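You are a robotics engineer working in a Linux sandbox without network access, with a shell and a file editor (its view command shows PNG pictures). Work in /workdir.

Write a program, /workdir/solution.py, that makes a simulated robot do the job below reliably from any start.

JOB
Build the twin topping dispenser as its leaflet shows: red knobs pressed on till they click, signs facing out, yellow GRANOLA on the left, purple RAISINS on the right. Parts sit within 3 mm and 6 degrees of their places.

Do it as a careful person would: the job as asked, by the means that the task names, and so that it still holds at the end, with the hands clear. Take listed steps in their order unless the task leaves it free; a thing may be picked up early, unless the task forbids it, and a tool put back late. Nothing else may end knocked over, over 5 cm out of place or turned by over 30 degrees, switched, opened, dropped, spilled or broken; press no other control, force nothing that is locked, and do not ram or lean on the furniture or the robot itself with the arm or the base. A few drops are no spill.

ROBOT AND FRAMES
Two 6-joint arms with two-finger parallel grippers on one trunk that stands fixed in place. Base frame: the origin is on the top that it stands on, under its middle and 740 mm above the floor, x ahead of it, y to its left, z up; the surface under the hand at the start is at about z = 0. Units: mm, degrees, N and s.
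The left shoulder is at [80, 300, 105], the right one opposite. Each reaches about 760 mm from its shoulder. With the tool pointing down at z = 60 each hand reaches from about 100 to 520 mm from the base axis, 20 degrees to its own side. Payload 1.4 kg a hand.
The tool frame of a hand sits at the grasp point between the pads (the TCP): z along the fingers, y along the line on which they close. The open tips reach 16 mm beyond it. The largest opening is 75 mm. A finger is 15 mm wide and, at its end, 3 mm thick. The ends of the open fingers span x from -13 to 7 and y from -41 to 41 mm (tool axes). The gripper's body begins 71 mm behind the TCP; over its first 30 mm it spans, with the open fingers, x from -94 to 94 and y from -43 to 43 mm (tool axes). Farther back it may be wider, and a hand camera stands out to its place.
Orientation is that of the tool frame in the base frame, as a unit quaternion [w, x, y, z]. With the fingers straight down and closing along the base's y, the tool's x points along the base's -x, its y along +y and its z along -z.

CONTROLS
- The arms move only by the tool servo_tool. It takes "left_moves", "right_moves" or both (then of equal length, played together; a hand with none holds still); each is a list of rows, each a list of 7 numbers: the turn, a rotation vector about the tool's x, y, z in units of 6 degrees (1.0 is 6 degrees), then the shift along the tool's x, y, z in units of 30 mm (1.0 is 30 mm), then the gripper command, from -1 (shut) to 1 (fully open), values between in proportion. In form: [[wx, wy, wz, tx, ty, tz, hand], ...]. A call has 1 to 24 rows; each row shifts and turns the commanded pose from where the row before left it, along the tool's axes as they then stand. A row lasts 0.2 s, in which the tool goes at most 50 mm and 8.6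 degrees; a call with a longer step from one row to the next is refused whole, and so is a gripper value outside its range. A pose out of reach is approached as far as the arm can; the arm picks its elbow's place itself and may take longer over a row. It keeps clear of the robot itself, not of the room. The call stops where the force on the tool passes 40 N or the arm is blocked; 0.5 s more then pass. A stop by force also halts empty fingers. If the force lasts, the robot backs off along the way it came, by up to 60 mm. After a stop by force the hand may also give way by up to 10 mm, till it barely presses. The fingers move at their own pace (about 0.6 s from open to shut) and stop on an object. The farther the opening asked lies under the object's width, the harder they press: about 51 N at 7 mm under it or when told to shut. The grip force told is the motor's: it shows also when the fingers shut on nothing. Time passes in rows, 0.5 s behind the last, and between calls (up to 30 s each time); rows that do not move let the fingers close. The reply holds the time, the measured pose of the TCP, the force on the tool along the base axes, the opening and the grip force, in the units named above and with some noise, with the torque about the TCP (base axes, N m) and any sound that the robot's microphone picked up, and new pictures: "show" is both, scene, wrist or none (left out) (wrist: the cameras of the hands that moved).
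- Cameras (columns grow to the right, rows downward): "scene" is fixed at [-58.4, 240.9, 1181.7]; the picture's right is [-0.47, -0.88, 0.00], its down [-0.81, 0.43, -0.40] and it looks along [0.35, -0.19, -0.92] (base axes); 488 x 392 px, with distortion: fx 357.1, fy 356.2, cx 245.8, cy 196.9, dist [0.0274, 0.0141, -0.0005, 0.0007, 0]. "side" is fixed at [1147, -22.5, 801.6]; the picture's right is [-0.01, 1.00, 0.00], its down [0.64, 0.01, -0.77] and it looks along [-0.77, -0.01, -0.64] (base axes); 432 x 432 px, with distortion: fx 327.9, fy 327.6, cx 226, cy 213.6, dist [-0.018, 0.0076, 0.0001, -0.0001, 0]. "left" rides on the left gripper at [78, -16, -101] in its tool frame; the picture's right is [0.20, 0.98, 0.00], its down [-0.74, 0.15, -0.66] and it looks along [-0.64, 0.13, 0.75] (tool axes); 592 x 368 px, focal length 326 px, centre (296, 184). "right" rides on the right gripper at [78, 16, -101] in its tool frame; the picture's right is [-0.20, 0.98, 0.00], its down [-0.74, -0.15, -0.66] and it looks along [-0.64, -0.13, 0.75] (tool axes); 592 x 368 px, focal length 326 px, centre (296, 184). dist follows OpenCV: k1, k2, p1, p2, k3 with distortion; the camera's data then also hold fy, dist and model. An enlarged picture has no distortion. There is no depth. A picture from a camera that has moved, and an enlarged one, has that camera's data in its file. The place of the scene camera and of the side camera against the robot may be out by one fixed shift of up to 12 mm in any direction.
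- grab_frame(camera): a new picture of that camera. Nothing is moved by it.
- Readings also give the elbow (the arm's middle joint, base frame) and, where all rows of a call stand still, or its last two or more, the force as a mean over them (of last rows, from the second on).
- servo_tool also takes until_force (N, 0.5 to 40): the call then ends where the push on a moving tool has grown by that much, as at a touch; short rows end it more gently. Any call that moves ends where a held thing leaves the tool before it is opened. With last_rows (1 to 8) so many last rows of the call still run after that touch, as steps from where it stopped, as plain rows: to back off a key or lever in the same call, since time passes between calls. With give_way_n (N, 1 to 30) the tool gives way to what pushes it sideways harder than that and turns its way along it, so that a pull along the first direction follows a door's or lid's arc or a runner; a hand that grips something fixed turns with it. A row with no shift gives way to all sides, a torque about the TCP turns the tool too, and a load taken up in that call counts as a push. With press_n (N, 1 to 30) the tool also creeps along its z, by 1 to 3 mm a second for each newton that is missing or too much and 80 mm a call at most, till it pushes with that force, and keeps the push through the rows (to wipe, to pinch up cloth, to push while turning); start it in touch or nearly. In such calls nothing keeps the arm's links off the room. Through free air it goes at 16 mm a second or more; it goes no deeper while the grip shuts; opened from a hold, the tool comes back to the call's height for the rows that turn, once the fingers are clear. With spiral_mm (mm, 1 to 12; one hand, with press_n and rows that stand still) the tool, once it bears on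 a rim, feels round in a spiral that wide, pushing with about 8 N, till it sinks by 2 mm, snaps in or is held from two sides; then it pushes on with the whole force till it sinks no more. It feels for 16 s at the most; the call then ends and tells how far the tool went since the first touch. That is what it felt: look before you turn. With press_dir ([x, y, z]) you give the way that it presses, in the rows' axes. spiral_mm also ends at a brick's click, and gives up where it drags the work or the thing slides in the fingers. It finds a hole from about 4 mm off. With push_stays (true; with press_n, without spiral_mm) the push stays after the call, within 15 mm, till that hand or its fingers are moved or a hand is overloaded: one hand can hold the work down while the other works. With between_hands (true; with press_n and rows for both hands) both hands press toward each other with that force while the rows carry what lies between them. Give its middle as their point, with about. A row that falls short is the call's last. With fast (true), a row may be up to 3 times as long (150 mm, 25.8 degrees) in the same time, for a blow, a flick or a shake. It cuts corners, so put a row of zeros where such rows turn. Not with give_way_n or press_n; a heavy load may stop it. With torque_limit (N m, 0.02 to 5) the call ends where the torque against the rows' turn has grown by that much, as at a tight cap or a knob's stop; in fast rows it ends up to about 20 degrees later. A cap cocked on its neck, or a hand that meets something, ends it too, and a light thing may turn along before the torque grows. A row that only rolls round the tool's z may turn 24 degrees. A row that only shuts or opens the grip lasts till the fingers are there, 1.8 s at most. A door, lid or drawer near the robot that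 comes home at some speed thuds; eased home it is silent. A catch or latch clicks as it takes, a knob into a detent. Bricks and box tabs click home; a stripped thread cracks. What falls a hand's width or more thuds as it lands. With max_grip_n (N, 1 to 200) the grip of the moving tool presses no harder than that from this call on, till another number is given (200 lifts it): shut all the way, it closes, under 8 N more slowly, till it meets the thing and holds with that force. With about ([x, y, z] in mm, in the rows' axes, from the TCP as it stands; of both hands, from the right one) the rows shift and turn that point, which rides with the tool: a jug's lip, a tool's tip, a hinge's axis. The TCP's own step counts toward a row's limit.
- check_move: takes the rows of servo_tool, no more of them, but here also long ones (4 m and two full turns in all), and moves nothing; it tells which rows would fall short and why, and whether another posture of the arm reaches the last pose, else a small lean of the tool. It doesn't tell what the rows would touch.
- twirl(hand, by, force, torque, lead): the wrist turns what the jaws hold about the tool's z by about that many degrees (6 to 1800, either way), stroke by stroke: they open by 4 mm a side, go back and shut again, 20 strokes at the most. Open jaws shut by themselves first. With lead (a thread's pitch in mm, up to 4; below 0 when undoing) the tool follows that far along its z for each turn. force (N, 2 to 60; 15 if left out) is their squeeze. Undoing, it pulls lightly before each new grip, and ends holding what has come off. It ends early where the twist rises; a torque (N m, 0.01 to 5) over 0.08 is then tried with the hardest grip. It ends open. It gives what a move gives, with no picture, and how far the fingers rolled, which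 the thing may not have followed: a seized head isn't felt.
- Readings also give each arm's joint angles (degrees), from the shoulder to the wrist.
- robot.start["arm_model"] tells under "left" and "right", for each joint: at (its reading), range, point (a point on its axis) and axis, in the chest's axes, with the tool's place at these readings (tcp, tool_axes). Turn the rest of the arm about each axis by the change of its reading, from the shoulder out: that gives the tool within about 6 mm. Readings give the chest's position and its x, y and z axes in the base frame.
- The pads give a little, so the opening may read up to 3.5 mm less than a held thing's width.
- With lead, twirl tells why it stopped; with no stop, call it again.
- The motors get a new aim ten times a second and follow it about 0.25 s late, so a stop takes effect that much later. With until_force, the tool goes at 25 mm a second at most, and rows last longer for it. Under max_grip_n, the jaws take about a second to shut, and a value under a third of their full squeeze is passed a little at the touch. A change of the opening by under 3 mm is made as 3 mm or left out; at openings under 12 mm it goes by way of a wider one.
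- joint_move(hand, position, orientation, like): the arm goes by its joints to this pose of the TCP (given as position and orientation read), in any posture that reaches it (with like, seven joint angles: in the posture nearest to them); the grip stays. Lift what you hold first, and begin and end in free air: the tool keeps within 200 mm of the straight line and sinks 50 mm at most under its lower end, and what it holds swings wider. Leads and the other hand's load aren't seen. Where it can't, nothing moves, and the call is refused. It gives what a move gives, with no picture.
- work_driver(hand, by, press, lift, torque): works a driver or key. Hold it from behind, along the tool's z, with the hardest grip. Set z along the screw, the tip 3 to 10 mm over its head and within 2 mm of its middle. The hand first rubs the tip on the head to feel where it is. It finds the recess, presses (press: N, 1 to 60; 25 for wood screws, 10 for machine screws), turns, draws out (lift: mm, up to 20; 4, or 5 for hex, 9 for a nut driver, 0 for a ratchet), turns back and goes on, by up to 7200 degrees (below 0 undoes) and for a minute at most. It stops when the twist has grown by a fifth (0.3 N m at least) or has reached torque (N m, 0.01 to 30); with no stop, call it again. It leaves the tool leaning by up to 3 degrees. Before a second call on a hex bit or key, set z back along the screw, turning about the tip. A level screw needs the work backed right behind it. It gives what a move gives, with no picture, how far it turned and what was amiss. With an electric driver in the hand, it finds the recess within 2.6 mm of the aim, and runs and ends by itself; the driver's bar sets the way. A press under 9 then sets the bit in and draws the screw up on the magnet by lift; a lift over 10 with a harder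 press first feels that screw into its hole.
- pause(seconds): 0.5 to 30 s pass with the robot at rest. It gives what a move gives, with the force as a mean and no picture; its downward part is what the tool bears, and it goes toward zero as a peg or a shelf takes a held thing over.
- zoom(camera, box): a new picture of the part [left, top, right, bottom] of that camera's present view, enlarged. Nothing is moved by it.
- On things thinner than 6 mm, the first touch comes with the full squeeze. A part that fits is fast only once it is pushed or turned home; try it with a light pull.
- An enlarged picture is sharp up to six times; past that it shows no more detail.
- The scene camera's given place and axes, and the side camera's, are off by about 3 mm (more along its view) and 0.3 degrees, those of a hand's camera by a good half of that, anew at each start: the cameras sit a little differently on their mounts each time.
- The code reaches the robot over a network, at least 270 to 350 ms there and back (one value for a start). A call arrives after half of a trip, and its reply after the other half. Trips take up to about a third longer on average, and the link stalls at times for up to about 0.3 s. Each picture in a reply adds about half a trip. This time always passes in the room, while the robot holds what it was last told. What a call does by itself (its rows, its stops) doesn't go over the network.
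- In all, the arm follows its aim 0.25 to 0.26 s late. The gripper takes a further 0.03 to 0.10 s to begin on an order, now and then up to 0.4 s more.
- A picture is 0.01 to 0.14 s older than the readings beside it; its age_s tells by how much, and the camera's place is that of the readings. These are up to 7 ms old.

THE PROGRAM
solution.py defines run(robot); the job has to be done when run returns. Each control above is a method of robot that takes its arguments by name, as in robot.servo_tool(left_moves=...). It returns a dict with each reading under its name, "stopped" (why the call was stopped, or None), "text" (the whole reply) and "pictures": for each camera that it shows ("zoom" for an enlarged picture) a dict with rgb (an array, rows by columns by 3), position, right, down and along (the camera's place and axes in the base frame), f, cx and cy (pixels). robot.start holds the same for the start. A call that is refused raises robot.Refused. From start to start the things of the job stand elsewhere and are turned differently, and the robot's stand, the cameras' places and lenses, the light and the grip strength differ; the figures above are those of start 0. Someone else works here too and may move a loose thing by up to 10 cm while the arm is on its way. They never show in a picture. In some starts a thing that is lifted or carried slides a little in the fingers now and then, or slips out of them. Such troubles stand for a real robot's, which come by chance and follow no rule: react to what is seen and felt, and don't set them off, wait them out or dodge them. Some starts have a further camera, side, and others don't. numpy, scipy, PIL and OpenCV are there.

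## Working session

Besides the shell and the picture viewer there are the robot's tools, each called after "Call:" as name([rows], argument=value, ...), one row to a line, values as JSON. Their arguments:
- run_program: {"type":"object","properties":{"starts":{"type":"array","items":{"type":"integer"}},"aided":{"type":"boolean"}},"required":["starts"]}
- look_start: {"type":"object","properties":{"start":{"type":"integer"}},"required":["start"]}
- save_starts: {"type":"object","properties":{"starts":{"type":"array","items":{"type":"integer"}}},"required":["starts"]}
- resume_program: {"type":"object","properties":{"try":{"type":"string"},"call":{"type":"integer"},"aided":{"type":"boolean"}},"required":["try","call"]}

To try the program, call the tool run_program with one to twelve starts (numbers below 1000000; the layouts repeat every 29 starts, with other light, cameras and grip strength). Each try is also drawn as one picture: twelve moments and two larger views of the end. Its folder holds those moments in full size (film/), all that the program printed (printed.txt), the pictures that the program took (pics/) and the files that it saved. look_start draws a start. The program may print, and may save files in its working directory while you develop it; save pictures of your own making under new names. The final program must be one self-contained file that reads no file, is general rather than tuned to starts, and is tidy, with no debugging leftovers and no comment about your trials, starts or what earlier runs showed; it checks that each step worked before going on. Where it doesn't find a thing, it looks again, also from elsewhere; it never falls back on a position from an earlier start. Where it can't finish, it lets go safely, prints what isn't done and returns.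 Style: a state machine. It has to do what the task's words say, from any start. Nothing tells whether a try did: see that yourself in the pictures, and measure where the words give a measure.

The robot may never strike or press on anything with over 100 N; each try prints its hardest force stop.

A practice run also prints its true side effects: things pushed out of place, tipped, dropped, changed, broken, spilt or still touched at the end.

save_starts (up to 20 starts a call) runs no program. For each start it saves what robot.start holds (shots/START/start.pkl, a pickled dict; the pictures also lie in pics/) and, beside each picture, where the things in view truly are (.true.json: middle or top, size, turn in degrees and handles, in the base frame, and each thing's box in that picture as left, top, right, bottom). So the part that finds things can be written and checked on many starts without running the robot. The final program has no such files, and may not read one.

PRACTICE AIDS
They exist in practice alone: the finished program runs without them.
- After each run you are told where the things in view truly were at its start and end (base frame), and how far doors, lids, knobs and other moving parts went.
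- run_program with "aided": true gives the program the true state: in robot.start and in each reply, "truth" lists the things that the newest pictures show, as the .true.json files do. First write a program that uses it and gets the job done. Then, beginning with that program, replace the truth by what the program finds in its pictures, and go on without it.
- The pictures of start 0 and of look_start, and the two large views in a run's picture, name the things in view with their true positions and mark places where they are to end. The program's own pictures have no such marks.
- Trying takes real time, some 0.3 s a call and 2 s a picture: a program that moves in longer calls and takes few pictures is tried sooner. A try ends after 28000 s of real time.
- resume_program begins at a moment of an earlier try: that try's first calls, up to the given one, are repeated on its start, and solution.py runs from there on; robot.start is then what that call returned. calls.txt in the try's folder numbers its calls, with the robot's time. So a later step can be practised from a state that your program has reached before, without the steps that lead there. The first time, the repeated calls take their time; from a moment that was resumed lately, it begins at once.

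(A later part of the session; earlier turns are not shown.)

```bash
cd /workdir && cat src/a_base.py src/b_shape.py src/c_models.py
```

```text
"""Builds the twin topping dispenser with a two-armed robot. Units: mm, degrees, N."""
import itertools

import cv2
import numpy as np
from scipy import ndimage
from scipy.spatial import ConvexHull

cv2.setNumThreads(1)

# ---------------------------------------------------------------- poses

X, Y, Z = np.eye(3)
SIDE = {"left": 1, "right": -1}
OTHER = {"left": "right", "right": "left"}


def unit(v):
    v = np.asarray(v, float)
    return v / np.maximum(np.linalg.norm(v, axis=-1, keepdims=True), 1e-12)


def norm(v):
    return float(np.linalg.norm(v))


def cross(a, b):
    return a[..., [1, 2, 0]] * b[..., [2, 0, 1]] - a[..., [2, 0, 1]] * b[..., [1, 2, 0]]


def wrap(deg, period=360.0):
    return (deg + period / 2) % period - period / 2


def shift(x, y=None, z=None):
    T = np.eye(4)
    T[:3, 3] = x if y is None else (x, y, z)
    return T


def turn(axis, deg=None):
    """A turn by deg about axis, or by a rotation vector in degrees."""
    w = np.asarray(axis, float) if deg is None else unit(axis) * deg
    T = np.eye(4)
    T[:3, :3] = cv2.Rodrigues(np.radians(w))[0]
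    return T


def inv(T):
    U = np.eye(4)
    U[:3, :3] = T[:3, :3].T
    U[:3, 3] = -U[:3, :3] @ T[:3, 3]
    return U


def apply(T, points):
    return np.asarray(points, float) @ T[:3, :3].T + T[:3, 3]


def rotvec(T):
    return np.degrees(cv2.Rodrigues(np.ascontiguousarray(T[:3, :3]))[0].ravel())


def twist(T):
    """The six numbers of a pose: rotation vector, then shift."""
    return np.concatenate([rotvec(T), T[:3, 3]])


def untwist(d):
    T = turn(d[:3])
    T[:3, 3] = d[3:]
    return T


def mirror(x=1, y=1):
    return np.diag([x, y, 1.0, 1.0])


def turns(axis, count):
    return np.array([turn(axis, 360 * k / count) for k in range(count)])


def moved(T, step):
    """Poses shifted by a step along the base axes."""
    T = np.array(T)
    T[..., :3, 3] += step
    return T


def flat(x, y, yaw, z=0.0):
    return shift(x, y, z) @ turn(Z, yaw)


def yaw_of(T):
    return float(np.degrees(np.arctan2(T[1, 0], T[0, 0])))


def apart(A, B):
    """Distance and angle between two poses."""
    return norm(A[:3, 3] - B[:3, 3]), norm(rotvec(inv(A) @ B))


def blend(A, B, s):
    T = A @ turn(rotvec(inv(A) @ B) * s)
    T[:3, 3] = A[:3, 3] + s * (B[:3, 3] - A[:3, 3])
    return T


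def axes_pose(point, x, y, z):
    U, _, Vt = np.linalg.svd(np.column_stack([x, y, z]))
    T = shift(point)
    T[:3, :3] = U @ Vt
    return T


def quaternion_pose(point, q):
    w, v = q[0], np.array(q[1:])
    return shift(point) @ turn(v, 2 * np.degrees(np.arctan2(norm(v), w)))


# ---------------------------------------------------------------- shapes

EDGE_STEP = 2.0
FIELD_BORDER = 54.0


def box_corners(x, y, z):
    return np.array(list(itertools.product(x, y, z)), float)


def prism(outline, axis, span):
    """Corners of an outline in the two other axes, drawn out along one axis."""
    return np.array([np.insert(np.array(p, float), axis, s) for p in outline for s in span])


def spread_out(points, count):
    """So many of the points, each as far as can be from those before."""
    chosen = [int(np.argmax(np.linalg.norm(points - points.mean(0), axis=1)))]
    distance = np.full(len(points), np.inf)
    while len(chosen) < count:
        distance = np.minimum(distance, np.linalg.norm(points - points[chosen[-1]], axis=1))
        chosen.append(int(np.argmax(distance)))
    return points[chosen]


class Shape:
    """A rigid thing made of convex pieces. It knows its edges, what it hides and how far away it is."""

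    def __init__(self, tint=None):
        self.tint = tint
        self.corners, self.lines, self.pieces, self.inner = [], [], [], []

    def piece(self, corners, at=None, clear=False, edges=True, tinted=True):
        corners = corners if at is None else apply(at, corners)
        hull = ConvexHull(corners)
        planes = hull.equations
        self.pieces.append((np.unique(planes.round(5), axis=0), not clear, corners))
        if tinted:
            mix = np.random.default_rng(len(self.pieces)).dirichlet([0.3] * len(corners), int(hull.area / 40) + 1)
            self.inner.extend(mix @ corners)
        first = len(self.corners)
        self.corners.extend(corners)
        for face, others in enumerate(hull.neighbors if edges else []):
            for k, other in enumerate(others):
                n1, n2 = planes[face, :3], planes[other, :3]
                if face < other and n1 @ n2 < 0.9999:
                    i, j = np.delete(hull.simplices[face], k) + first
                    self.lines.append((i, j, n1, n2, n1 @ n2 > 0.94, clear, True))

    def box(self, x, y, z, **how):
        self.piece(box_corners(x, y, z), **how)

    def lathe(self, profile, at=None, sides=24):
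        """Edges of a body of revolution; the profile (r, z) runs with the material on its left."""
        at = np.eye(4) if at is None else at
        profile = np.array(profile, float)
        angles = np.arange(sides) * 2 * np.pi / sides
        first = len(self.corners)
        for r, z in profile:
            self.corners.extend(apply(at, np.c_[r * np.cos(angles), r * np.sin(angles), np.full(sides, z)]))
        run = unit(np.diff(profile, axis=0))

        def normal(band, k):
            a = (k + 0.5) * 2 * np.pi / sides
            return at[:3, :3] @ (run[band, 1] * np.cos(a), run[band, 1] * np.sin(a), -run[band, 0])

        for band, k in itertools.product(range(len(run)), range(sides)):
            i = first + band * sides + k
            if band:
                j = first + band * sides + (k + 1) % sides
                self.lines.append((i, j, normal(band - 1, k), normal(band, k), False, False, False))
            if run[band, 1] > 0.2:
                self.lines.append((i, i + sides, normal(band, k - 1), normal(band, k), True, False, False))

    def rod(self, radius, span, at=None, tinted=True):
        """The body of a round piece whose edges come from lathe."""
        outline = (radius - 0.1) * turns(Z, 16)[:, :2, 0]
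        self.piece(prism(outline, 2, span), at, edges=False, tinted=tinted)

    def ring(self, profile, sides=12):
        """The body of a hollow round piece with a convex profile (r, z)."""
        stave = np.array([apply(turn(Z, a), (r, 0, z)) for r, z in profile for a in (0, 360 / sides)])
        for at in turns(Z, sides):
            self.piece(stave, at, edges=False)

    def finish(self):
        V = np.array(self.corners)
        self.lower, self.upper = V.min(0), V.max(0)
        self.middle, self.radius = (self.lower + self.upper) / 2, norm(self.upper - self.lower) / 2
        self.hull = V[ConvexHull(V).vertices]
        self.inner = np.random.default_rng(0).permutation(np.array(self.inner))[:40]
        opaque = [p for p in self.pieces if p[1]]
        self.hiders = [p[0].astype(np.float32) for p in opaque]
        self.hider_middles = np.array([(p[2].max(0) + p[2].min(0)) / 2 for p in opaque])
        self.hider_radii = np.array([norm(np.ptp(p[2], axis=0)) / 2 for p in opaque])
        self.sample_edges(V)
        self.skin = spread_out(self.points, int(20 + 0.7 * self.radius))
        self.sample_distances()
        return self

    def sample_edges(self, V):
        """Put points along the edges, leaving out those that are seams or lie inside."""
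        i, j, n1, n2, smooth, clear, hulled = (np.array(c) for c in zip(*self.lines))
        length = np.linalg.norm(V[i] - V[j], axis=1)
        count = np.where(length < 1.2, 0, np.maximum(1, length // EDGE_STEP)).astype(int)
        line = np.repeat(np.arange(len(i)), count)
        along = (np.concatenate([np.arange(c) for c in count]) + 0.5) / count[line]
        points = V[i[line]] + along[:, None] * (V[j] - V[i])[line]
        run, out = unit(V[j] - V[i])[line], unit(n1 + n2)[line]
        angles = np.radians(np.arange(3, 360, 10))[:, None, None]
        ring = points + 0.12 * (np.cos(angles) * out + np.sin(angles) * cross(run, out))
        filled = np.zeros(ring.shape[:2], bool)
        for planes, _, corners in self.pieces:
            near = np.all((points > corners.min(0) - 0.2) & (points < corners.max(0) + 0.2), axis=1)
            filled[:, near] |= (ring[:, near] @ planes[:, :3].T + planes[:, 3]).max(-1) < 1e-4
        share = filled.mean(0)
        keep = ~hulled[line] | (np.abs(share - 0.5) > 0.04) & (share < 0.9) | smooth[line] & (share < 0.55)
        hollow = hulled[line] & (share > 0.55)
        free = -(filled * 1.0 - 0.5)[:, :, None] * (ring - points)
        out = np.where(hollow[:, None], unit(free.sum(0)), out)
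        self.points, self.run, self.out, self.hollow = points[keep], run[keep], out[keep], hollow[keep]
        self.line, self.along = line[keep], along[keep]
        self.n1, self.n2, self.smooth, self.clear = (a[self.line] for a in (n1, n2, smooth, clear))
        self.rank = (np.arange(len(self.line)) * 0.618034) % 1

    def sample_distances(self):
        """A grid of distances: from the pieces' faces close by, from the nearest filled cell farther off."""
        self.cell = float(np.clip(self.radius / 45, 2.0, 7.0))
        self.origin = self.lower - FIELD_BORDER
        size = ((self.upper + FIELD_BORDER - self.origin) / self.cell).astype(int) + 2
        near = np.full(size, 99, np.float32)
        for planes, _, corners in self.pieces:
            low, high = (((c - self.origin) / self.cell).astype(int) for c in (corners.min(0), corners.max(0)))
            part = tuple(slice(a - 3, b + 5) for a, b in zip(low, high))
            grid = np.moveaxis(np.mgrid[part], 0, -1) * self.cell + self.origin
            near[part] = np.minimum(near[part], (grid @ planes[:, :3].T + planes[:, 3]).max(-1))
        far = ndimage.distance_transform_edt(near > 0.5 * self.cell).astype(np.float32) * self.cell
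        self.field = np.where(near < 2 * self.cell, np.where(far > near + self.cell, far - 0.5 * self.cell, near), far)

    def distance(self, points):
        """How far points in the shape's own frame are from it, up to FIELD_BORDER."""
        cells = np.moveaxis((points - self.origin) / self.cell, -1, 0)
        return ndimage.map_coordinates(self.field, cells, order=1, mode="nearest")

    def hides(self, eye, points):
        """Which of the points lie behind this shape as seen from the eye, all in its own frame."""
        hidden = np.zeros(len(points), bool)
        rays = (points - eye).astype(np.float32)
        reach = np.linalg.norm(rays, axis=1)
        offset = self.hider_middles - eye
        ahead = offset @ (rays / reach[:, None]).T
        radii = self.hider_radii[:, None]
        close = ((offset ** 2).sum(1)[:, None] - ahead ** 2 < radii ** 2) & (ahead - radii < reach)
        for k in np.flatnonzero(close.any(1)):
            which = np.flatnonzero(close[k] & ~hidden)
            planes = self.hiders[k]
            rate = planes[:, :3] @ rays[which].T
            rate[np.abs(rate) < 1e-6] = 1e-6
            meet = -(planes[:, :3] @ eye + planes[:, 3]).astype(np.float32)[:, None] / rate
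            enter = np.where(rate < 0, meet, 0).max(0, initial=0)
            hidden[which] = enter < np.where(rate > 0, meet, 1).min(0, initial=1)
        return hidden


# ---------------------------------------------------------------- the things of the job
# In its own frame each stands as in the finished dispenser, with the front toward -y.

STATIONS = (-66.0, 66.0)
ALONG_Y = turn(X, 90)
BOTH_SIDES = (mirror(1), mirror(-1))


def corner_plates(shape, foot, tip, bevel, **how):
    """Eight bevelled plates that take the corners of a housing between them."""
    outline = [(30, foot), (32.5, foot), (32.5, tip), (32.2, tip), (30, bevel)]
    at = how.pop("at", np.eye(4))
    for quarter, side in itertools.product(turns(Z, 4), BOTH_SIDES):
        shape.piece(prism(outline, 1, (18.8, 32.5)), at @ quarter @ side, **how)


def stand_shape():
    s = Shape("dark")
    s.box((-130, 130), (-78, 78), (0, 9))
    s.box((-130, 130), (52, 60), (9, 77))
    s.box((-130, 130), (-36, 60), (77, 85))
    for x in STATIONS:
        at = shift(x, 0, 0)
        s.lathe([(24, 85), (23.15, 85), (23.15, 77)], at)
        s.box((-41.7, 41.7), (41.5, 47), (9, 15), at=at)
        for side in BOTH_SIDES:
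            s.piece(prism([(41.7, 50), (46.7, 50), (46.7, -62), (45.7, -62), (41.7, -50.5)], 2, (9, 15)), at @ side)
        corner_plates(s, 85, 108, 104.8, at=at)
    return s.finish()


def pan_shape():
    s = Shape("green")
    s.box((-37.6, 37.6), (-52, 52), (0, 2.4))
    for half in turns(Z, 2):
        s.box((37.6, 40), (-50.4, 50.4), (0, 15.5), at=half)
        s.box((-36, 36), (52, 54.4), (0, 15.5), at=half)
        for side in BOTH_SIDES:
            corner = [(40, 50.4), (38.8, 53.2), (36, 54.4), (36, 52), (37.6, 50.4)]
            s.piece(prism(corner, 2, (0, 15.5)), half @ side, edges=False)
    s.box((-13.6, 13.6), (-70.3, -54.4), (2, 21))
    return s.finish()


def chute_shape():
    s = Shape("dark")
    s.lathe([(18.5, 0), (21.7, 0), (21.7, 27.6), (28.5, 27.6), (28.5, 38), (25.2, 38), (18.5, 27.5), (18.5, 0)])
    s.ring([(19.3, 0), (21.6, 0), (21.6, 27.6), (19.3, 27.6)])
    s.ring([(19.3, 27.6), (28.4, 27.6), (28.4, 38), (26.2, 38)])
    return s.finish()


def housing_shape():
    s = Shape("white")
    for half in turns(Z, 2):
        s.box((26, 29), (-29, 29), (0, 40), at=half)
        s.box((-5.5, 5.5), (26, 29), (0, 27.2), at=half)
        for side in BOTH_SIDES:
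            s.piece(prism([(26, 0), (26, 40), (7.3, 40), (5.5, 36.8), (5.5, 0)], 1, (26, 29)), half @ side)
    return s.finish()


def wheel_shape():
    s = Shape("orange")
    s.lathe([(0, -31.5), (3.8, -31.5), (5, -30), (5, -24.6), (8.9, -24.6), (8.9, 24.6), (5, 24.6), (5, 51),
             (3.8, 52.5), (0, 52.5)], ALONG_Y)
    s.rod(8.9, (-24.6, 24.6), ALONG_Y)
    s.rod(5, (-30, 51), ALONG_Y, tinted=False)
    for sixth in turns(Y, 6):
        s.box((8.5, 22.9), (-22, 22), (-1, 1), at=sixth)
    return s.finish()


def knob_shape():
    s = Shape("red")
    s.lathe([(0, 0), (11.7, 0), (11.7, 16), (20.4, 16), (20.4, 27.3), (19, 29), (0, 29)])
    s.rod(11.7, (0, 16))
    s.rod(20.2, (16, 27.3))
    s.rod(18.8, (27.3, 29))
    return s.finish()


def hopper_shape():
    s = Shape("clear")
    funnel = np.array([(a - d, b * (a - d), z) for a, z in ((29, 27.7), (48, 49.5)) for d in (0, 2.5) for b in (-1, 1)])
    for quarter in turns(Z, 4):
        s.box((45.5, 48), (-48, 45.5), (49.5, 106), at=quarter, clear=True)
        s.piece(funnel, quarter, clear=True)
        s.box((26.5, 29), (-29, 26.5), (15, 27.7), at=quarter, clear=True, tinted=False)
        s.box((26, 32.5), (-32.5, 26), (12, 15), at=quarter, tinted=False)
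    corner_plates(s, 12, 0, 3, tinted=False)
    s.box((-30, 30), (-55.8, -48), (61, 64), tinted=False)
    for side in BOTH_SIDES:
        s.box((26.7, 30), (-54, -48), (64, 92.3), at=side, tinted=False)
        s.box((21.6, 30), (-55.8, -54), (64, 92.3), at=side, tinted=False)
    return s.finish()


def sign_shape(tint):
    s = Shape(tint)
    s.box((-25, 25), (-2, 2), (0, 36))
    return s.finish()


def cover_shape():
    s = Shape("dark")
    s.box((-48, 48), (-48, 48), (7, 10.2))
    s.box((-42.7, 42.7), (-42.7, 42.7), (0, 7))
    s.lathe([(12.7, 10.2), (11.7, 10.2), (11.7, 29), (10.4, 31), (0, 31)])
    s.rod(11.7, (10.2, 29))
    return s.finish()


def rack_shape():
    s = Shape("dark")
    s.box((-34.5, 34.5), (-42, 42), (0, 3.6))
    for y, side in itertools.product((-26, 26), (1, -1)):
        rail = [(2.5, 3.6), (6.7, 3.6), (6.7, 13.2), (3.8, 13.2), (2.5, 11.3)]
        s.piece(prism(rail, 0, (-28.8, 28.8)), shift(0, y, 0) @ mirror(1, side))
    return s.finish()


def leaflet_shape():
    s = Shape("white")
    s.box((-210, 210), (0, 2), (0, 297), at=turn(X, -30))
    s.piece(prism([(8, 0), (210, 0), (130, 205)], 0, (-140, 140)), edges=False, tinted=False)
    return s.finish()


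def finger_shape():
    """A finger, somewhat enlarged, as it hides things from the hand's camera."""
    s = Shape()
    tip = [(x, y, 17.5) for x in (-11, 8.5) for y in (-1, 5)]
    s.piece(np.array(tip + [(x, y, -60) for x in (-84, 11) for y in (-1, 25)], float))
    s.box((-100, 12), (-40, 26), (-72, -57))
    return s.finish()
```

```bash
cd /workdir && cat src/d_vision.py src/e_arm.py
```

```text
# ---------------------------------------------------------------- poses and how well they are known


class Node:
    """A frame that rides on a parent. The basis spans the ways in which its pose may be wrong."""

    def __init__(self, local, parent=None, shape=None, basis=np.eye(6)):
        self.local, self.parent, self.shape, self.basis = local.copy(), parent, shape, basis

    @property
    def pose(self):
        return self.local if self.parent is None else self.parent.pose @ self.local

    @pose.setter
    def pose(self, T):
        self.local = T.copy() if self.parent is None else inv(self.parent.pose) @ T

    def chain(self):
        return [self] if self.parent is None else self.parent.chain() + [self]


class Belief:
    """The joint covariance of all nodes whose pose is in doubt."""

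    def __init__(self):
        self.slots, self.covariance = {}, np.zeros((0, 0))

    def doubt(self, node, spread, keep=0.0):
        """Keep a share of the node's doubt and add more, given along the base axes if the node has a shape."""
        added = np.diag(np.square(spread))
        if node.shape is not None:
            axes = np.kron(np.eye(2), node.pose[:3, :3])
            added = axes.T @ added @ axes
        if node not in self.slots:
            self.slots[node] = len(self.covariance) + np.arange(len(added))
            self.covariance = np.pad(self.covariance, (0, len(added)))
        own = self.slots[node]
        self.covariance[own] *= keep
        self.covariance[:, own] *= keep
        self.covariance[np.ix_(own, own)] += added


# ---------------------------------------------------------------- pictures

HUES = {"green": (118, 22), "yellow": (78, 12), "orange": (52, 13), "red": (27, 13), "purple": (-58, 25)}


def camera_pose(picture):
    return axes_pose(picture["position"], picture["right"], picture["down"], picture["along"])


def ramp(x, low, high):
    return np.clip((x - low) / (high - low), 0, 1)


class View:
    """An undistorted picture, the node of its camera, and balls (x, y, z, r) that block its sight."""

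    def __init__(self, picture, camera, balls=np.zeros((0, 4))):
        self.f, self.centre = picture["f"], np.array([picture["cx"], picture["cy"]]) - 0.5
        self.rgb, self.camera, self.cache = np.ascontiguousarray(picture["rgb"]), camera, {}
        self.size = np.array(self.rgb.shape[1::-1])
        self.grey = np.median(self.rgb[::5, ::5].reshape(-1, 3), axis=0) + 1
        self.sight = np.full(self.rgb.shape[:2], 9999, np.uint16)
        pixels, depth = self.project(balls[:, :3])
        for k in np.argsort(-depth):
            if depth[k] > 1.5 * balls[k, 3] and np.abs(pixels[k]).max() < 1e4:
                radius = int(1.1 * self.f * balls[k, 3] / depth[k]) + 2
                cv2.circle(self.sight, tuple(pixels[k].astype(int).tolist()), radius, int(depth[k]), -1)

    def project(self, points):
        c = apply(inv(self.camera.pose), points)
        return self.centre + self.f * c[..., :2] / np.maximum(c[..., 2:], 1.0), c[..., 2]

    def shows(self, points):
        """Which points lie in the picture and clear of the balls."""
        pixels, depth = self.project(points)
        inside = np.all((pixels > 3) & (pixels < self.size - 4), axis=-1) & (depth > 15)
        u, v = np.where(inside[..., None], pixels, 0).astype(int).T
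        return inside & (depth < self.sight[v, u])

    def levels(self):
        """The picture in units in which equal contrasts are about equally large."""
        if "levels" not in self.cache:
            self.cache["levels"] = cv2.GaussianBlur(100 * np.log(self.rgb.astype(np.float32) + 40), (0, 0), 0.6)
        return self.cache["levels"]

    def edge_maps(self, blur):
        """For eight edge directions, how clearly such an edge lies at each pixel, in hundredths."""
        if blur not in self.cache:
            a = b = 0
            for channel in cv2.split(self.levels()):
                channel = cv2.GaussianBlur(channel, (0, 0), 0.9)
                gx, gy = cv2.Sobel(channel, -1, 1, 0, scale=0.072), cv2.Sobel(channel, -1, 0, 1, scale=0.072)
                a, b = a + gx * gx - gy * gy, b + 2 * gx * gy
            strength = np.hypot(a, b) + 1e-6
            noise = max(float(np.median(strength[::4, ::4])), 0.01)
            level = 100 * strength / (strength + 14 * noise + 0.5 * cv2.blur(strength, (7, 7)))
            maps = np.zeros((8,) + level.shape, np.int8)
            for k, (c, s) in enumerate(turns(Z, 8)[:, :2, 0].tolist()):
                m = cv2.dilate(level * (np.maximum(a * c + b * s, 0) / strength) ** 2, np.ones((blur, blur), np.uint8))
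                m = cv2.GaussianBlur(m, (0, 0), 0.5 * blur)
                maps[k] = m - 0.6 * cv2.blur(m, (10 * blur + 1, 10 * blur + 1))
            self.cache[blur] = maps
        return self.cache[blur]

    def likeness(self, colours, tint):
        """How much colours look like a tint, from 0 to 1, beside the grey of the table."""
        r, g, b = np.moveaxis(colours.astype(np.float32) / self.grey.astype(np.float32), -1, 0)
        u, v = (r - g) / (r + g + b + 0.25), (0.5 * (r + g) - b) / (r + g + b + 0.25)
        chroma, bright = np.hypot(u, v), (r + g + b) / 3
        if tint in HUES:
            hue, width = HUES[tint]
            return ramp(chroma, 0.04, 0.11) * np.exp(-0.5 * (wrap(np.degrees(np.arctan2(v, u)) - hue) / width) ** 2)
        if tint == "clear":
            return ramp(-u - v, 0, 0.04) * ramp(bright, 0.5, 0.75) * ramp(chroma, 0.16, 0.1)
        return ramp(chroma, 0.12, 0.06) * (ramp(bright, 0.95, 0.7) if tint == "dark" else ramp(bright, 0.9, 1.2))

    def tint_of(self, node, others):
        """How much the node's place in the picture has the node's colour."""
        points = apply(node.pose, node.shape.inner)
        points = points[unhidden(self, points, [o for o in others if o is not node])]
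        u, v = self.project(points)[0].round().astype(int).T
        return float(self.likeness(self.rgb[v, u], node.shape.tint).sum() / max(len(u), 4))


def unhidden(view, points, nodes):
    """Indices of the points that the view shows and that none of the nodes hides."""
    index, eye = np.flatnonzero(view.shows(points)), view.camera.pose[:3, 3]
    for node in nodes:
        if len(index):
            U = inv(node.pose)
            index = index[~node.shape.hides(apply(U, eye), apply(U, points[index]))]
    return index


def facing_edges(view, node, gap):
    """Indices of the node's edge points that face the view, about gap pixels apart."""
    shape = node.shape
    rays = shape.points - apply(inv(node.pose), view.camera.pose[:3, 3])
    distance = np.linalg.norm(rays, axis=1)
    index = np.flatnonzero(shape.rank < EDGE_STEP * view.f / (distance * gap))
    rays = rays[index] / distance[index, None]
    face1, face2 = (rays * shape.n1[index]).sum(1), (rays * shape.n2[index]).sum(1)
    crease = (np.minimum(face1, face2) < 0) | shape.clear[index] | shape.hollow[index]
    across = np.linalg.norm(cross(rays, shape.run[index]), axis=1)
    dense = shape.rank[index] < EDGE_STEP * view.f * across / (distance[index] * gap)
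    return index[np.where(shape.smooth[index], face1 * face2 < 0, crease) & dense & (across > 0.35)]


def visible_edges(view, node, others, gap):
    index = facing_edges(view, node, gap)
    points = apply(node.pose, node.shape.points[index] + 0.3 * node.shape.out[index])
    return index[unhidden(view, points, [node] + [o for o in others if o is not node])]


def edge_geometry(view, node, index):
    """World points, their pixels, the edges' normals in the picture and the pixels' rate per mm."""
    T, C = node.pose, view.camera.pose
    points = apply(T, node.shape.points[index])
    c = (points - C[:3, 3]) @ C[:3, :3]
    c[:, 2] = np.maximum(c[:, 2], 1.0)
    ray = c[:, :2] / c[:, 2:]
    run = node.shape.run[index] @ T[:3, :3].T @ C[:3, :3]
    tangent = unit(run[:, :2] - ray * run[:, 2:])
    normal = np.c_[-tangent[:, 1], tangent[:, 0]]
    rate = np.c_[normal, -(normal * ray).sum(1)] * (view.f / c[:, 2:])
    return points, view.centre + view.f * ray, normal, rate @ C[:3, :3].T


def direction_bins(normal):
    return np.round(np.arctan2(normal[:, 1], normal[:, 0]) * 8 / np.pi).astype(int) % 8


def edge_peaks(view, pixels, normal, reach):
    """The three clearest edges across each model edge: their offsets and how sure they are."""
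    steps = np.arange(-reach - 2, reach + 3, dtype=np.float32)
    taps = np.array([-3, -1.5, 0, 1.5, 3], np.float32)
    n = normal.astype(np.float32)[:, None, None, :]
    grid = pixels.astype(np.float32)[:, None, None, :] + n * steps[:, None, None] \
        + n[..., ::-1] * np.float32([1, -1]) * taps[:, None]
    image = cv2.remap(view.levels(), grid.reshape(len(pixels), -1, 2), None, cv2.INTER_LINEAR,
                      borderMode=cv2.BORDER_REPLICATE)
    profile = image.reshape(len(pixels), len(steps), len(taps), 3).mean(2)
    slope = np.sqrt(((profile[:, 2:] - profile[:, :-2]) ** 2).mean(2)) / 2
    before, here, after = slope[:, :-2], slope[:, 1:-1], slope[:, 2:]
    height = np.where((here > before) & (here >= after), here, 0)
    best = np.argsort(-height, axis=1)[:, :3]
    before, here, after, height = (np.take_along_axis(a, best, 1) for a in (before, here, after, height))
    offset = steps[2:-2][best] + np.clip(0.5 * (after - before) / np.maximum(2 * here - before - after, 1e-6), -1, 1)
    noise = max(float(np.percentile(slope, 35)), 0.15)
    sure = height ** 2 / (height ** 2 + (3.5 * noise) ** 2 + (0.3 * height[:, :1]) ** 2)
    return offset, sure ** 2


# ---------------------------------------------------------------- fitting shapes to pictures


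class Fit:
    """Moves all doubtful nodes within their doubt till the things' edges meet those in the views."""

    def __init__(self, belief, views, things, hiders):
        self.belief, self.views, self.things, self.hiders = belief, views, things, hiders
        chains = [n for end in things + [v.camera for v in views] for n in end.chain()]
        self.free = [n for n in dict.fromkeys(chains) if n in belief.slots]
        self.slots = np.concatenate([belief.slots[n] for n in self.free])
        ends = np.cumsum([n.basis.shape[1] for n in self.free])
        self.columns = {n: slice(end - n.basis.shape[1], end) for n, end in zip(self.free, ends)}
        self.origin = [n.local for n in self.free]
        self.covariance = belief.covariance[np.ix_(self.slots, self.slots)]
        self.prior = self.hessian = np.linalg.inv(self.covariance)
        self.error, self.rough = np.zeros(len(self.slots)), self.covariance
        self.support, self.seen = {}, {}

    def move_to(self, error):
        self.error = error
        for node, origin in zip(self.free, self.origin):
            node.local = origin @ untwist(node.basis @ error[self.columns[node]])

    def jacobian(self, view, node, points, rate):
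        motion = np.zeros((6, len(self.slots)))
        for sign, end in ((1, node), (-1, view.camera)):
            T = np.eye(4)
            for link in end.chain():
                T = T @ link.local
                if link in self.columns:
                    spin, slide = np.radians(T[:3, :3] @ link.basis[:3]), T[:3, :3] @ link.basis[3:]
                    motion[:, self.columns[link]] += sign * np.vstack([spin, slide + cross(T[:3, 3], spin.T).T])
        return np.hstack([cross(points, rate), rate]) @ motion

    def template(self, view, pairs):
        parts = [edge_geometry(view, node, index) for node, index in pairs]
        rows = [self.jacobian(view, node, part[0], part[3]) for (node, _), part in zip(pairs, parts)]
        return np.concatenate([p[1] for p in parts]), np.concatenate([p[2] for p in parts]), np.concatenate(rows)

    def align(self, view, things):
        """Find the things roughly, by sliding their edges over the view in likely attitudes."""
        pairs = [(t, visible_edges(view, t, self.hiders, 8)) for t in things]
        total = sum(len(index) for _, index in pairs)
        if total < 12:
            return
        pairs = [(t, index[::1 + total // 130]) for t, index in pairs]
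        pixels, normal, J = self.template(view, pairs)
        sliding = np.linalg.solve(normal.T @ normal + 0.01 * np.eye(2), normal.T @ J)
        bending = J - normal @ sliding
        slide_spread = sliding @ self.rough @ sliding.T + 4 * np.eye(2)
        gain = self.rough @ sliding.T @ np.linalg.inv(slide_spread)
        root = np.linalg.cholesky(self.rough - gain @ sliding @ self.rough + 1e-9 * np.eye(len(J.T)))
        _, sizes, modes = np.linalg.svd(bending @ root / np.sqrt(len(J)), full_matrices=False)
        reach = int(min(3 * np.sqrt(np.linalg.eigvalsh(slide_spread)[-1]), 120))
        if reach < 9 and sizes[0] < 2:
            return
        counts = np.minimum((sizes[:3] / 1.6).astype(int), (4, 2, 1))
        steps = np.arange(-reach, reach + 1, 2)
        shifts = np.stack(np.meshgrid(steps, steps), -1)
        unlikely = 0.004 * (shifts @ np.linalg.inv(slide_spread) * shifts).sum(-1)
        maps = np.pad(view.edge_maps(3), ((0, 0), (reach, reach), (reach, reach)))
        start, best = self.error, (-np.inf, self.error)
        for amounts in itertools.product(*(np.arange(-c, c + 1) * 2.4 / (c + 0.5) for c in counts)):
            error = start + root @ modes[:3].T @ amounts
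            self.move_to(error)
            pixels = np.concatenate([view.project(apply(t.pose, t.shape.points[index]))[0] for t, index in pairs])
            pixels = np.clip(pixels.round().astype(int), 0, view.size - 1)
            score = np.zeros(unlikely.shape, np.int16)
            for (u, v), k in zip(pixels.tolist(), direction_bins(normal).tolist()):
                score += maps[k, v:v + 2 * reach + 1:2, u:u + 2 * reach + 1:2]
            score = score / (100 * len(pixels)) - unlikely - 0.004 * np.square(amounts).sum()
            if score.max() > best[0]:
                best = score.max(), error + gain @ shifts.reshape(-1, 2)[score.argmax()]
        self.move_to(best[1])
        self.rough = np.linalg.inv(np.linalg.inv(self.rough) + J.T @ J / len(J))

    def refine(self, reaches=(8, 4, 3)):
        """Sets, for each thing, how many of its edge points are seen and what share of them is met."""
        pairs, met = [], np.zeros(0)
        for stage, reach in enumerate(reaches):
            if stage == 0 or reaches[stage - 1] > 4:
                pairs = [(v, t, visible_edges(v, t, self.hiders, 7)) for v in self.views for t in self.things]
                pairs = [pair for pair in pairs if len(pair[2]) > 2]
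            if not pairs:
                break
            parts = []
            for view, thing, index in pairs:
                points, pixels, normal, rate = edge_geometry(view, thing, index)
                slack = np.hypot(0.45, 0.12 * np.linalg.norm(rate, axis=1))
                crowd = np.full(len(index), 1 / (2 + len(index) / 40))
                parts.append((self.jacobian(view, thing, points, rate), *edge_peaks(view, pixels, normal, reach),
                              slack, crowd))
            J, offset, sure, slack, crowd = (np.concatenate(c) for c in zip(*parts))
            step = np.zeros(len(self.error))
            for width in np.geomspace(0.5 * reach, 0.12 * reach, 6):
                spread = np.hypot(width, slack)
                like = sure * np.exp(-0.5 * ((offset - (J @ step)[:, None]) / spread[:, None]) ** 2)
                share = like / (0.12 + like.sum(1, keepdims=True))
                weight = share.sum(1) * crowd / spread ** 2
                aim = (share * offset).sum(1) / np.maximum(share.sum(1), 1e-9)
                self.hessian = self.prior + J.T @ (J * weight[:, None])
                step = np.linalg.solve(self.hessian, J.T @ (weight * aim) - self.prior @ self.error)
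            self.move_to(self.error + step)
            met = like.max(1)
        owners = np.array([self.things.index(t) for _, t, index in pairs for _ in index], int)
        for k, thing in enumerate(self.things):
            self.seen[thing] = int((owners == k).sum())
            self.support[thing] = float(met[owners == k].sum() / max(self.seen[thing], 1)) if pairs else 0.0
        return self

    def undo(self):
        self.move_to(np.zeros(len(self.error)))

    def accept(self):
        """Hand what was learnt on to all other nodes in the belief."""
        belief = self.belief
        gain = belief.covariance[:, self.slots] @ self.prior
        change = gain @ self.error
        covariance = belief.covariance - gain @ (self.covariance - np.linalg.inv(self.hessian)) @ gain.T
        belief.covariance = (covariance + covariance.T) / 2
        for node, slots in belief.slots.items():
            if node not in self.columns:
                node.local = node.local @ untwist(node.basis @ change[slots])


# ---------------------------------------------------------------- the arms

LOW = np.array([-148.0, -88.0, 22.0, -89.0, -84.0, -119.0])
HIGH = np.array([148.0, 118.0, 175.0, 89.0, 84.0, 119.0])
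LINKS = np.array([[0, 0, 0], [20, 0, 0], [0, 0, 264], [245, 0, 60], [74, 0, 0], [0, 0, 0]], float)
JOINT_AXES = (2, 1, 1, 1, 2, 0)
TOOL = shift(166.3, 0, -44) @ turn(Y, 90)
WIDEST = 75.0
BASE_DOUBT = (0.5, 0.6, 0.1, 10, 6, 2.5)
JOINT_DOUBT = (0.8, 0.6, 0.6, 2.8, 2.3, 3.5)
MOUNT_DOUBT = (0.2, 0.2, 0.2, 1.2, 1.2, 1.2)
WOBBLE = np.array([0.25, 0.25, 0.25, 1.0, 1.0, 1.0])


def link_steps(q):
    """Each link's pose in the link before it, for joint angles of any leading shape."""
    a = np.radians(np.asarray(q, float) - (0, 0, 90, 0, 0, 0))
    step = np.zeros(a.shape + (4, 4))
    step[..., :3, 3], step[..., 3, 3] = LINKS, 1
    for k, axis in enumerate(JOINT_AXES):
        i, j = (axis + 1) % 3, (axis + 2) % 3
        step[..., k, axis, axis] = 1
        step[..., k, i, i] = step[..., k, j, j] = np.cos(a[..., k])
        step[..., k, j, i], step[..., k, i, j] = np.sin(a[..., k]), -np.sin(a[..., k])
    return step


def frames(base, q, tool=TOOL):
    """Poses of the six links and the tool."""
    chain = list(itertools.accumulate(np.moveaxis(link_steps(q), -3, 0), np.matmul, initial=base))[1:]
    return np.stack(chain + [chain[-1] @ tool], -3)


def inverse(T):
    """Joint angles for tool poses seen from the shoulder; NaN where the arm is too short."""
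    x, y, z = T[..., :3, 0], T[..., :3, 1], T[..., :3, 2]
    wrist = T[..., :3, 3] - TOOL[0, 3] * z + TOOL[2, 3] * x
    heading = np.arctan2(wrist[..., 1], wrist[..., 0])
    c, s = np.cos(heading), np.sin(heading)
    swing = np.arcsin(np.clip(c * z[..., 1] - s * z[..., 0], -1, 1))
    pitch = np.arctan2(-z[..., 2], c * z[..., 0] + s * z[..., 1])
    pitch = np.where(pitch < -np.pi / 2, pitch + 2 * np.pi, pitch)
    up = np.stack([np.sin(pitch) * c, np.sin(pitch) * s, np.cos(pitch)], -1)
    roll = np.arctan2((y * up).sum(-1), -(x * up).sum(-1))
    u = np.hypot(wrist[..., 0], wrist[..., 1]) - LINKS[1, 0] - LINKS[4, 0] * np.cos(pitch)
    v = wrist[..., 2] + LINKS[4, 0] * np.sin(pitch)
    upper, fore, span = LINKS[2, 2], norm(LINKS[3]), np.hypot(u, v)
    cosine = (upper ** 2 + span ** 2 - fore ** 2) / (2 * upper * span)
    lean = np.arctan2(u, v) - np.arccos(np.where(np.abs(cosine) <= 1, cosine, np.nan))
    slope = np.arctan2(upper * np.cos(lean) - v, u - upper * np.sin(lean)) + np.arctan2(LINKS[3, 2], LINKS[3, 0])
    return np.degrees(np.stack([heading, lean, slope - lean + np.pi / 2, pitch - slope, swing, roll], -1))


def leeway(q):
    """Degrees to the nearest joint limit or to a wrist over the first axis; negative if out of reach."""
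    lean, slope, pitch = np.moveaxis(np.radians(np.cumsum(q[..., 1:4], -1) - (0, 90, 90)), -1, 0)
    out = LINKS[1, 0] + LINKS[2, 2] * np.sin(lean) + LINKS[3, 0] * np.cos(slope) + LINKS[3, 2] * np.sin(slope) \
        + LINKS[4, 0] * np.cos(pitch)
    return np.nan_to_num(np.minimum(np.minimum(q - LOW, HIGH - q).min(-1), (out - 90) / 4), nan=-99.0)


def row_of_balls(first, last, radius, count):
    return np.c_[np.linspace(first, last, count), np.full(count, radius)]


def finger_balls():
    """Balls (x, y, z, r) that fill the finger on the side of +y when the gripper is shut."""
    rows = ((14, -8, 2, 3), (9, -14, 2.5, 3), (3, -22, 3.3, 3), (-4, -30, 4.2, 3), (-12, -37, 5.3, 3),
            (-22, -45, 6.6, 3), (-34, -57, 8.3, 4), (-48, -76, 10, 4), (-63, -97, 12, 5))
    return np.vstack([row_of_balls((x + r, r, z), (7 - r, r, z), r, count) for z, x, r, count in rows])


def body_balls(camera):
    rails = [row_of_balls((-85, y, -75), (-4, y, -75), 17, 4) for y in (-29, 0, 29)]
    head = camera + (5, 0, -7)
    return np.vstack(rails + [row_of_balls((-44, 0, -105), (-44, 0, -165), 35, 3), [(-82, 0, -98, 20), (*head, 21)],
                              row_of_balls((-8, 5, -117), head - (22, 0, 0), 9, 5)])


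FINGER_BALLS = finger_balls()
LINK_BALLS = {1: row_of_balls((0, 0, 0), (0, 0, 264), 50, 6),
              2: row_of_balls((35, 0, 55), (245, 0, 60), 48, 5),
              3: np.vstack([row_of_balls((74, 0, 35), (74, 0, 72), 44, 2), [(30, 0, 45, 48)]])}


class Arm:
    """One arm: what it reads, what it was last told, and where its hand truly is."""

    def __init__(self, name, belief, start, finger):
        self.name, self.belief = name, belief
        self.shoulder = shift(60, 300 * SIDE[name], 105)
        self.base = parent = Node(self.shoulder)
        belief.doubt(self.base, BASE_DOUBT)
        self.links, self.joints = [], []
        for axis, spread in zip(JOINT_AXES, JOINT_DOUBT):
            self.links.append(Node(np.eye(4), parent))
            parent = Node(np.eye(4), self.links[-1], basis=np.eye(6)[:, [axis]])
            self.joints.append(parent)
            belief.doubt(parent, [spread])
        self.hand = Node(TOOL, parent)
        belief.doubt(self.hand, WOBBLE)
        self.aim = quaternion_pose(start[name + "_position"], start[name + "_orientation"])
        self.mount = inv(self.aim) @ camera_pose(start["pictures"][name])
        self.camera = Node(self.mount, self.hand)
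        belief.doubt(self.camera, MOUNT_DOUBT)
        self.fingers = [Node(mirror(1, side), self.hand, finger) for side in (1, -1)]
        self.body = body_balls(self.mount[:3, 3])
        self.q, self.trim, self.load = np.zeros(6), np.zeros(6), None
        self.read(start)
        self.opening = self.gap

    def read(self, reply):
        self.gap, self.force = reply[self.name + "_finger_gap"], np.array(reply[self.name + "_wrist_force"])
        self.stand_at(quaternion_pose(reply[self.name + "_position"], reply[self.name + "_orientation"]))
        for finger, side in zip(self.fingers, (1, -1)):
            finger.local = shift(0, side * self.gap / 2, 0) @ mirror(1, side)

    def stand_at(self, reading):
        """Take a new reading of the tool; what the joints' offsets don't explain fades with the way gone."""
        q = inverse(inv(self.shoulder) @ reading)
        q = self.q if np.isnan(q).any() else q
        keep = np.exp(-0.005 - norm(q - self.q) / 40)
        self.q, self.reading = q, reading
        self.hand.local = blend(TOOL, self.hand.local, keep)
        self.belief.doubt(self.hand, WOBBLE * np.sqrt(1 - keep ** 2), keep)
        for link, step in zip(self.links, link_steps(q)):
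            link.local = step

    def offsets(self):
        return np.array([rotvec(joint.local)[axis] for joint, axis in zip(self.joints, JOINT_AXES)])

    def solve(self, T):
        """The joint readings at which the hand truly has these poses."""
        return inverse(inv(self.base.pose) @ T @ inv(self.hand.local) @ TOOL) - self.offsets()

    def frames(self, q):
        return frames(self.base.pose, q + self.offsets(), self.hand.local)

    def reading_at(self, q):
        return frames(self.shoulder, q)[..., 6, :, :]

    def hand_balls(self, gap):
        """Balls (x, y, z, r) of the hand in its own frame, for openings of any leading shape."""
        finger = FINGER_BALLS + np.multiply.outer(np.asarray(gap) / 2, (0, 1, 0, 0))[..., None, :]
        body = np.broadcast_to(self.body, finger.shape[:-2] + self.body.shape)
        return np.concatenate([finger, finger * (1, -1, 1, 1), body], -2)

    def balls(self, q, gap):
        """Balls of the hand and then of the links, in the base frame."""
        F = self.frames(q)
        parts = [(6, self.hand_balls(gap)), *LINK_BALLS.items()]
        return np.concatenate([carry(F[..., k, :, :], balls) for k, balls in parts], -2)


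def carry(T, balls):
    centres = balls[..., :3] @ np.swapaxes(T[..., :3, :3], -1, -2) + T[..., None, :3, 3]
    return np.concatenate([centres, np.broadcast_to(balls[..., 3:], centres.shape[:-1] + (1,))], -1)
```

View /workdir/start0/pics/000_scene.png

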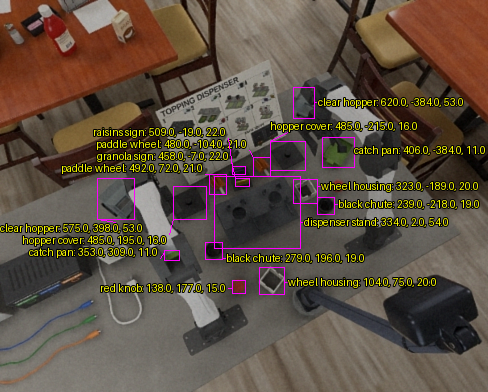

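```bash
cd /workdir && cat tools/truthnodes.py tools/mont.py tools/build.sh tools/plan_view.py; cat tools/ex2.py; cat tools/e5.py; ls runs runs/008_start0 runs/003_start0/pics | head -80; ls v | head -100
```

```text
KIND={'dispenser stand':'stand','catch pan':'pan','black chute':'chute','wheel housing':'housing','paddle wheel':'wheel','clear hopper':'hopper','granola sign':'sign','raisins sign':'sign','hopper cover':'cover','red knob':'knob'}
OFF={'pan':(0,8.5,0),'wheel':(0,10.5,20.6),'hopper':(0,4,0),'sign':(0,0,4)}
def truth_nodes(truth,sh):
    out=[]
    for t in truth:
        k=KIND[t['name']];T=flat(t['centre'][0],t['centre'][1],t['yaw'])@shift(OFF.get(k,(0,0,0)))
        n=Node(T,spread=[.02,.02,.4,.4,.4,.05] if k=='stand' else [.1,.1,1,1.,1.,.3],shape=sh[k]);n.kind=k;out.append(n)
        if t['name']=='granola sign':
            n=Node(flat(t['centre'][0],t['centre'][1],t['yaw'])@shift(0,26,0),spread=[.1,.1,1,1,1,.1],shape=sh['rack']);n.kind='rack';out.append(n)
    return out
FING=m_finger().finish()
def finger_nodes(tool,gap):
    a=Node(shift(0,gap/2,0),tool,shape=FING,measured=False);b=Node(shift(0,-gap/2,0)@mirror(1,-1),tool,shape=FING,measured=False)
    return [a,b]
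import sys, cv2, numpy as np
def mont(files, out, cols=2, scale=1.0, gain=1.0):
    ims=[]
    for f in files:
        im = cv2.imread(f) if isinstance(f,str) else f
        if scale!=1: im=cv2.resize(im,None,fx=scale,fy=scale,interpolation=cv2.INTER_CUBIC if scale>1 else cv2.INTER_AREA)
        if gain!=1: im=(255*(im/255.)**(1/gain)).astype(np.uint8)
        im=im.copy()
        if isinstance(f,str): cv2.putText(im,f.split('/')[-1][:-4],(3,12),cv2.FONT_HERSHEY_SIMPLEX,0.45,(0,255,255),1)
        ims.append(im)
    h=max(i.shape[0] for i in ims); w=max(i.shape[1] for i in ims)
    rows=(len(ims)+cols-1)//cols
    M=np.zeros((rows*h,cols*w,3),np.uint8)
    for k,i in enumerate(ims):
        M[(k//cols)*h:(k//cols)*h+i.shape[0],(k%cols)*w:(k%cols)*w+i.shape[1]]=i
    cv2.imwrite(out,M)
if __name__=='__main__':
    mont(sys.argv[5:],sys.argv[1],int(sys.argv[2]),float(sys.argv[3]),float(sys.argv[4]))
#!/bin/bash
cat "$@" > /workdir/solution.py
exec(open('/workdir/tools/lib.py').read())
TR=pickle.load(open('tools/truth.pkl','rb'))
ims=[]
col=dict(stand=(90,90,90),pan=(0,180,0),chute=(0,0,0),housing=(200,160,160),wheel=(0,130,255),hopper=(255,150,0),sign=(200,0,200),cover=(60,60,60),knob=(0,0,255))
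for s in map(int,sys.argv[1:]):
    k=.36;im=np.full((int(800*k),int(1450*k),3),255,np.uint8)
    px=lambda p:(int((650-p[1])*k),int((740-p[0])*k))
    for y in (300,-300): cv2.circle(im,px((60,y)),14,(0,0,0),2)
    for t in TR[s]:
        kd=KIND[t['name']];T=flat(*t['centre'][:2],t['yaw']);a,b=dict(stand=(130,78),pan=(40,62),chute=(25,25),housing=(29,29),wheel=(23,42),hopper=(48,52),sign=(30,8),cover=(48,48),knob=(18,18))[kd]
        P=[px(p) for p in apply(T,[(-a,-b,0),(a,-b,0),(a,b,0),(-a,b,0)])]
        cv2.polylines(im,[np.array(P)],True,col[kd],1)
        if kd in('stand','pan','hopper','wheel','housing'): cv2.line(im,P[0],P[1],col[kd],3)
    cv2.putText(im,str(s),(3,14),0,.5,(0,0,0));cv2.rectangle(im,(0,0),im.shape[1::-1],(0,0,0));ims.append(im)
mont(ims,'v/a.png',3)
import pickle,time,json
class Ex:
    def __init__(s,robot):
        s.robot=robot;s.r=robot.start;s.cmd={h:tool_of(s.r,h) for h in SIDE};s.grip={h:1 for h in SIDE};s.log=[]
        s.mount={h:inv(s.cmd[h])@camera_pose(s.r['pictures'][h]) for h in SIDE if h in s.r['pictures']}
    def send(s,h,Ts,**kw):
        ps=[];P=s.cmd[h]
        for T in Ts:
            d,a=apart(P,T);n=int(max(d/45,a/8.3))+1;ps+=[blend(P,T,k/n) for k in range(1,n+1)];P=T
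        rows=rows_to(s.cmd[h],ps,s.grip[h]);s.cmd[h]=P
        for k in range(0,len(rows),24):
            s.r=s.robot.servo_tool(**{h+'_moves':rows[k:k+24]},**kw)
            if s.r['stopped']: print('STOP',s.r['stopped'])
        return s.r
    def goq(s,h,*qs):
        q0=inverse(h,s.cmd[h]);Ts=[]
        for q in qs:
            n=int(np.abs(q-q0).max()/5)+1;Ts+=[forward(h,q0+(q-q0)*k/n) for k in range(1,n+1)];q0=q
        return s.send(h,Ts+[Ts[-1]])
    def high(s,h,q1=None,then=None):
        q=inverse(h,s.cmd[h]);a=np.array([q[0],-10,85,60,0,0.]);b=a.copy();b[0]=a[0] if q1 is None else q1
        s.goq(h,a,b,*([] if then is None else [then]))
    def view_q(s,h,tgt,dist,az,el,leafy):
        al=-np.array([np.cos(np.radians(el))*np.cos(np.radians(az)),np.cos(np.radians(el))*np.sin(np.radians(az)),np.sin(np.radians(el))])
        ri=unit(cross(al,Z));B=axes_pose(np.array(tgt)-al*dist,ri,cross(al,ri),al)
        T=np.array([B@turn(Z,roll)@turn(X,-15)@inv(s.mount[h]) for roll in range(0,360,10)])
        q=inverse(h,T);m=leeway(q);F=frames(h,np.nan_to_num(q))
        ok=(m>3)&(T[:,2,3]>140)&(F[:,4,2,3]>190)&~((T[:,0,3]>470)&(abs(T[:,1,3]-leafy)<280)&(T[:,2,3]<320))&(SIDE[h]*T[:,1,3]>-120)&(SIDE[h]*F[:,4,1,3]>-60)&(F[:,4,0,3]>130)&(np.hypot(F[:,4,0,3]-60,F[:,4,1,3]-300*SIDE[h])>210)
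        if ok.any(): return q[np.argmax(np.where(ok,np.minimum(m,25)-abs(q[:,5])/20,-99))]
def run(robot):
    e=Ex(robot);sh={k:globals()['m_'+k](v).finish() for k,v in DIMS.items()}
    truth=robot.start['truth'];rng=np.random.default_rng(int(truth[0]['centre'][0]))
    leafy=[t for t in truth if t['name']=='granola sign'][0]['centre'][1]
    for h in SIDE: e.high(h,SIDE[h]*50)
    for h in SIDE:
        mine=[t for t in truth if t['centre'][1]*SIDE[h]>-100]
        for t in mine+[t for t in mine if t['name']=='dispenser stand']*3:
            kind=KIND[t['name']]
            for el in (rng.uniform(12,25),rng.uniform(35,85)):
                q=None
                for k in range(60):
                    q=e.view_q(h,t['centre'],rng.uniform(250,550),rng.uniform(0,360),el,leafy)
                    if q is not None: break
                if q is None: continue
                e.high(h,q[0],q)
                p=robot.grab_frame(camera=h)['pictures'][h]
                tool=Node(camera_pose(p)@inv(e.mount[h]),spread=[3,3,3,8,8,8]);cam=Node(camera_pose(p),spread=[3,3,3,12,12,12])
                fing=finger_nodes(Node(inv(e.mount[h]),cam),75);ns=truth_nodes(truth,sh);v=View(p,cam)
                aim(v,ns,60,4,(-6,-4,-2,0,2,4,6),ns+fing);fit([v],ns+fing,(10,6,4))
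                ps=[p]
                spots=[(t['centre'],0.5*norm(t['size']))] if kind!='stand' else [(apply(ns[0].pose,c),75) for c in ((-80,0,60),(80,0,60),(0,-50,20))]
                for c,rad in spots:
                    u,d=v.project(np.array(c,float));b=v.f*rad/d;a=b*592/368
                    box=[int(max(0,u[0]-a)),int(max(0,u[1]-b)),int(min(592,u[0]+a)),int(min(368,u[1]+b))]
                    if box[2]-box[0]>20 and box[3]-box[1]>20: ps.append(robot.zoom(camera=h,box=box)['pictures']['zoom'])
                ps=[dict(p,rgb=cv2.imencode('.png',p['rgb'])[1]) for p in ps]
                e.log.append(dict(h=h,kind=kind,pics=ps,r={k:x for k,x in e.r.items() if k!='pictures'},cmd=e.cmd[h],mount=e.mount[h],cam=cam.local,truth=truth,target=t))
        e.high(h,SIDE[h]*50)
        pickle.dump(e.log,open('log.pkl','wb'))
runs:
003_start0
004_start0
005_start0
006_start0
007_start0
007_start13
007_start23
007_start25
008_start0
008_start13
008_start17
008_start25
008_start3
008_start8
009_start0
009_start13
009_start3
010_start0
010_start13

runs/003_start0/pics:
000_left.json
000_left.png
000_right.json
000_right.png
000_scene.json
000_scene.png
000_side.json
000_side.png
001_zoom.json
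001_zoom.png
002_zoom.json
002_zoom.png
003_zoom.json
003_zoom.png
004_zoom.json
004_zoom.png
005_zoom.json
005_zoom.png
006_zoom.json
006_zoom.png
007_zoom.json
007_zoom.png
008_zoom.json
008_zoom.png
009_zoom.json
009_zoom.png
010_zoom.json
010_zoom.png
011_zoom.json
011_zoom.png
013_zoom.json
013_zoom.png
014_zoom.json
014_zoom.png

runs/008_start0:
calls.txt
film
film.png
log.pkl
pics
printed.txt
solution.py
a.png
b.png
c.png
chute.png
cover.png
d.png
hopper.png
knob.png
pan.png
stand.png
```

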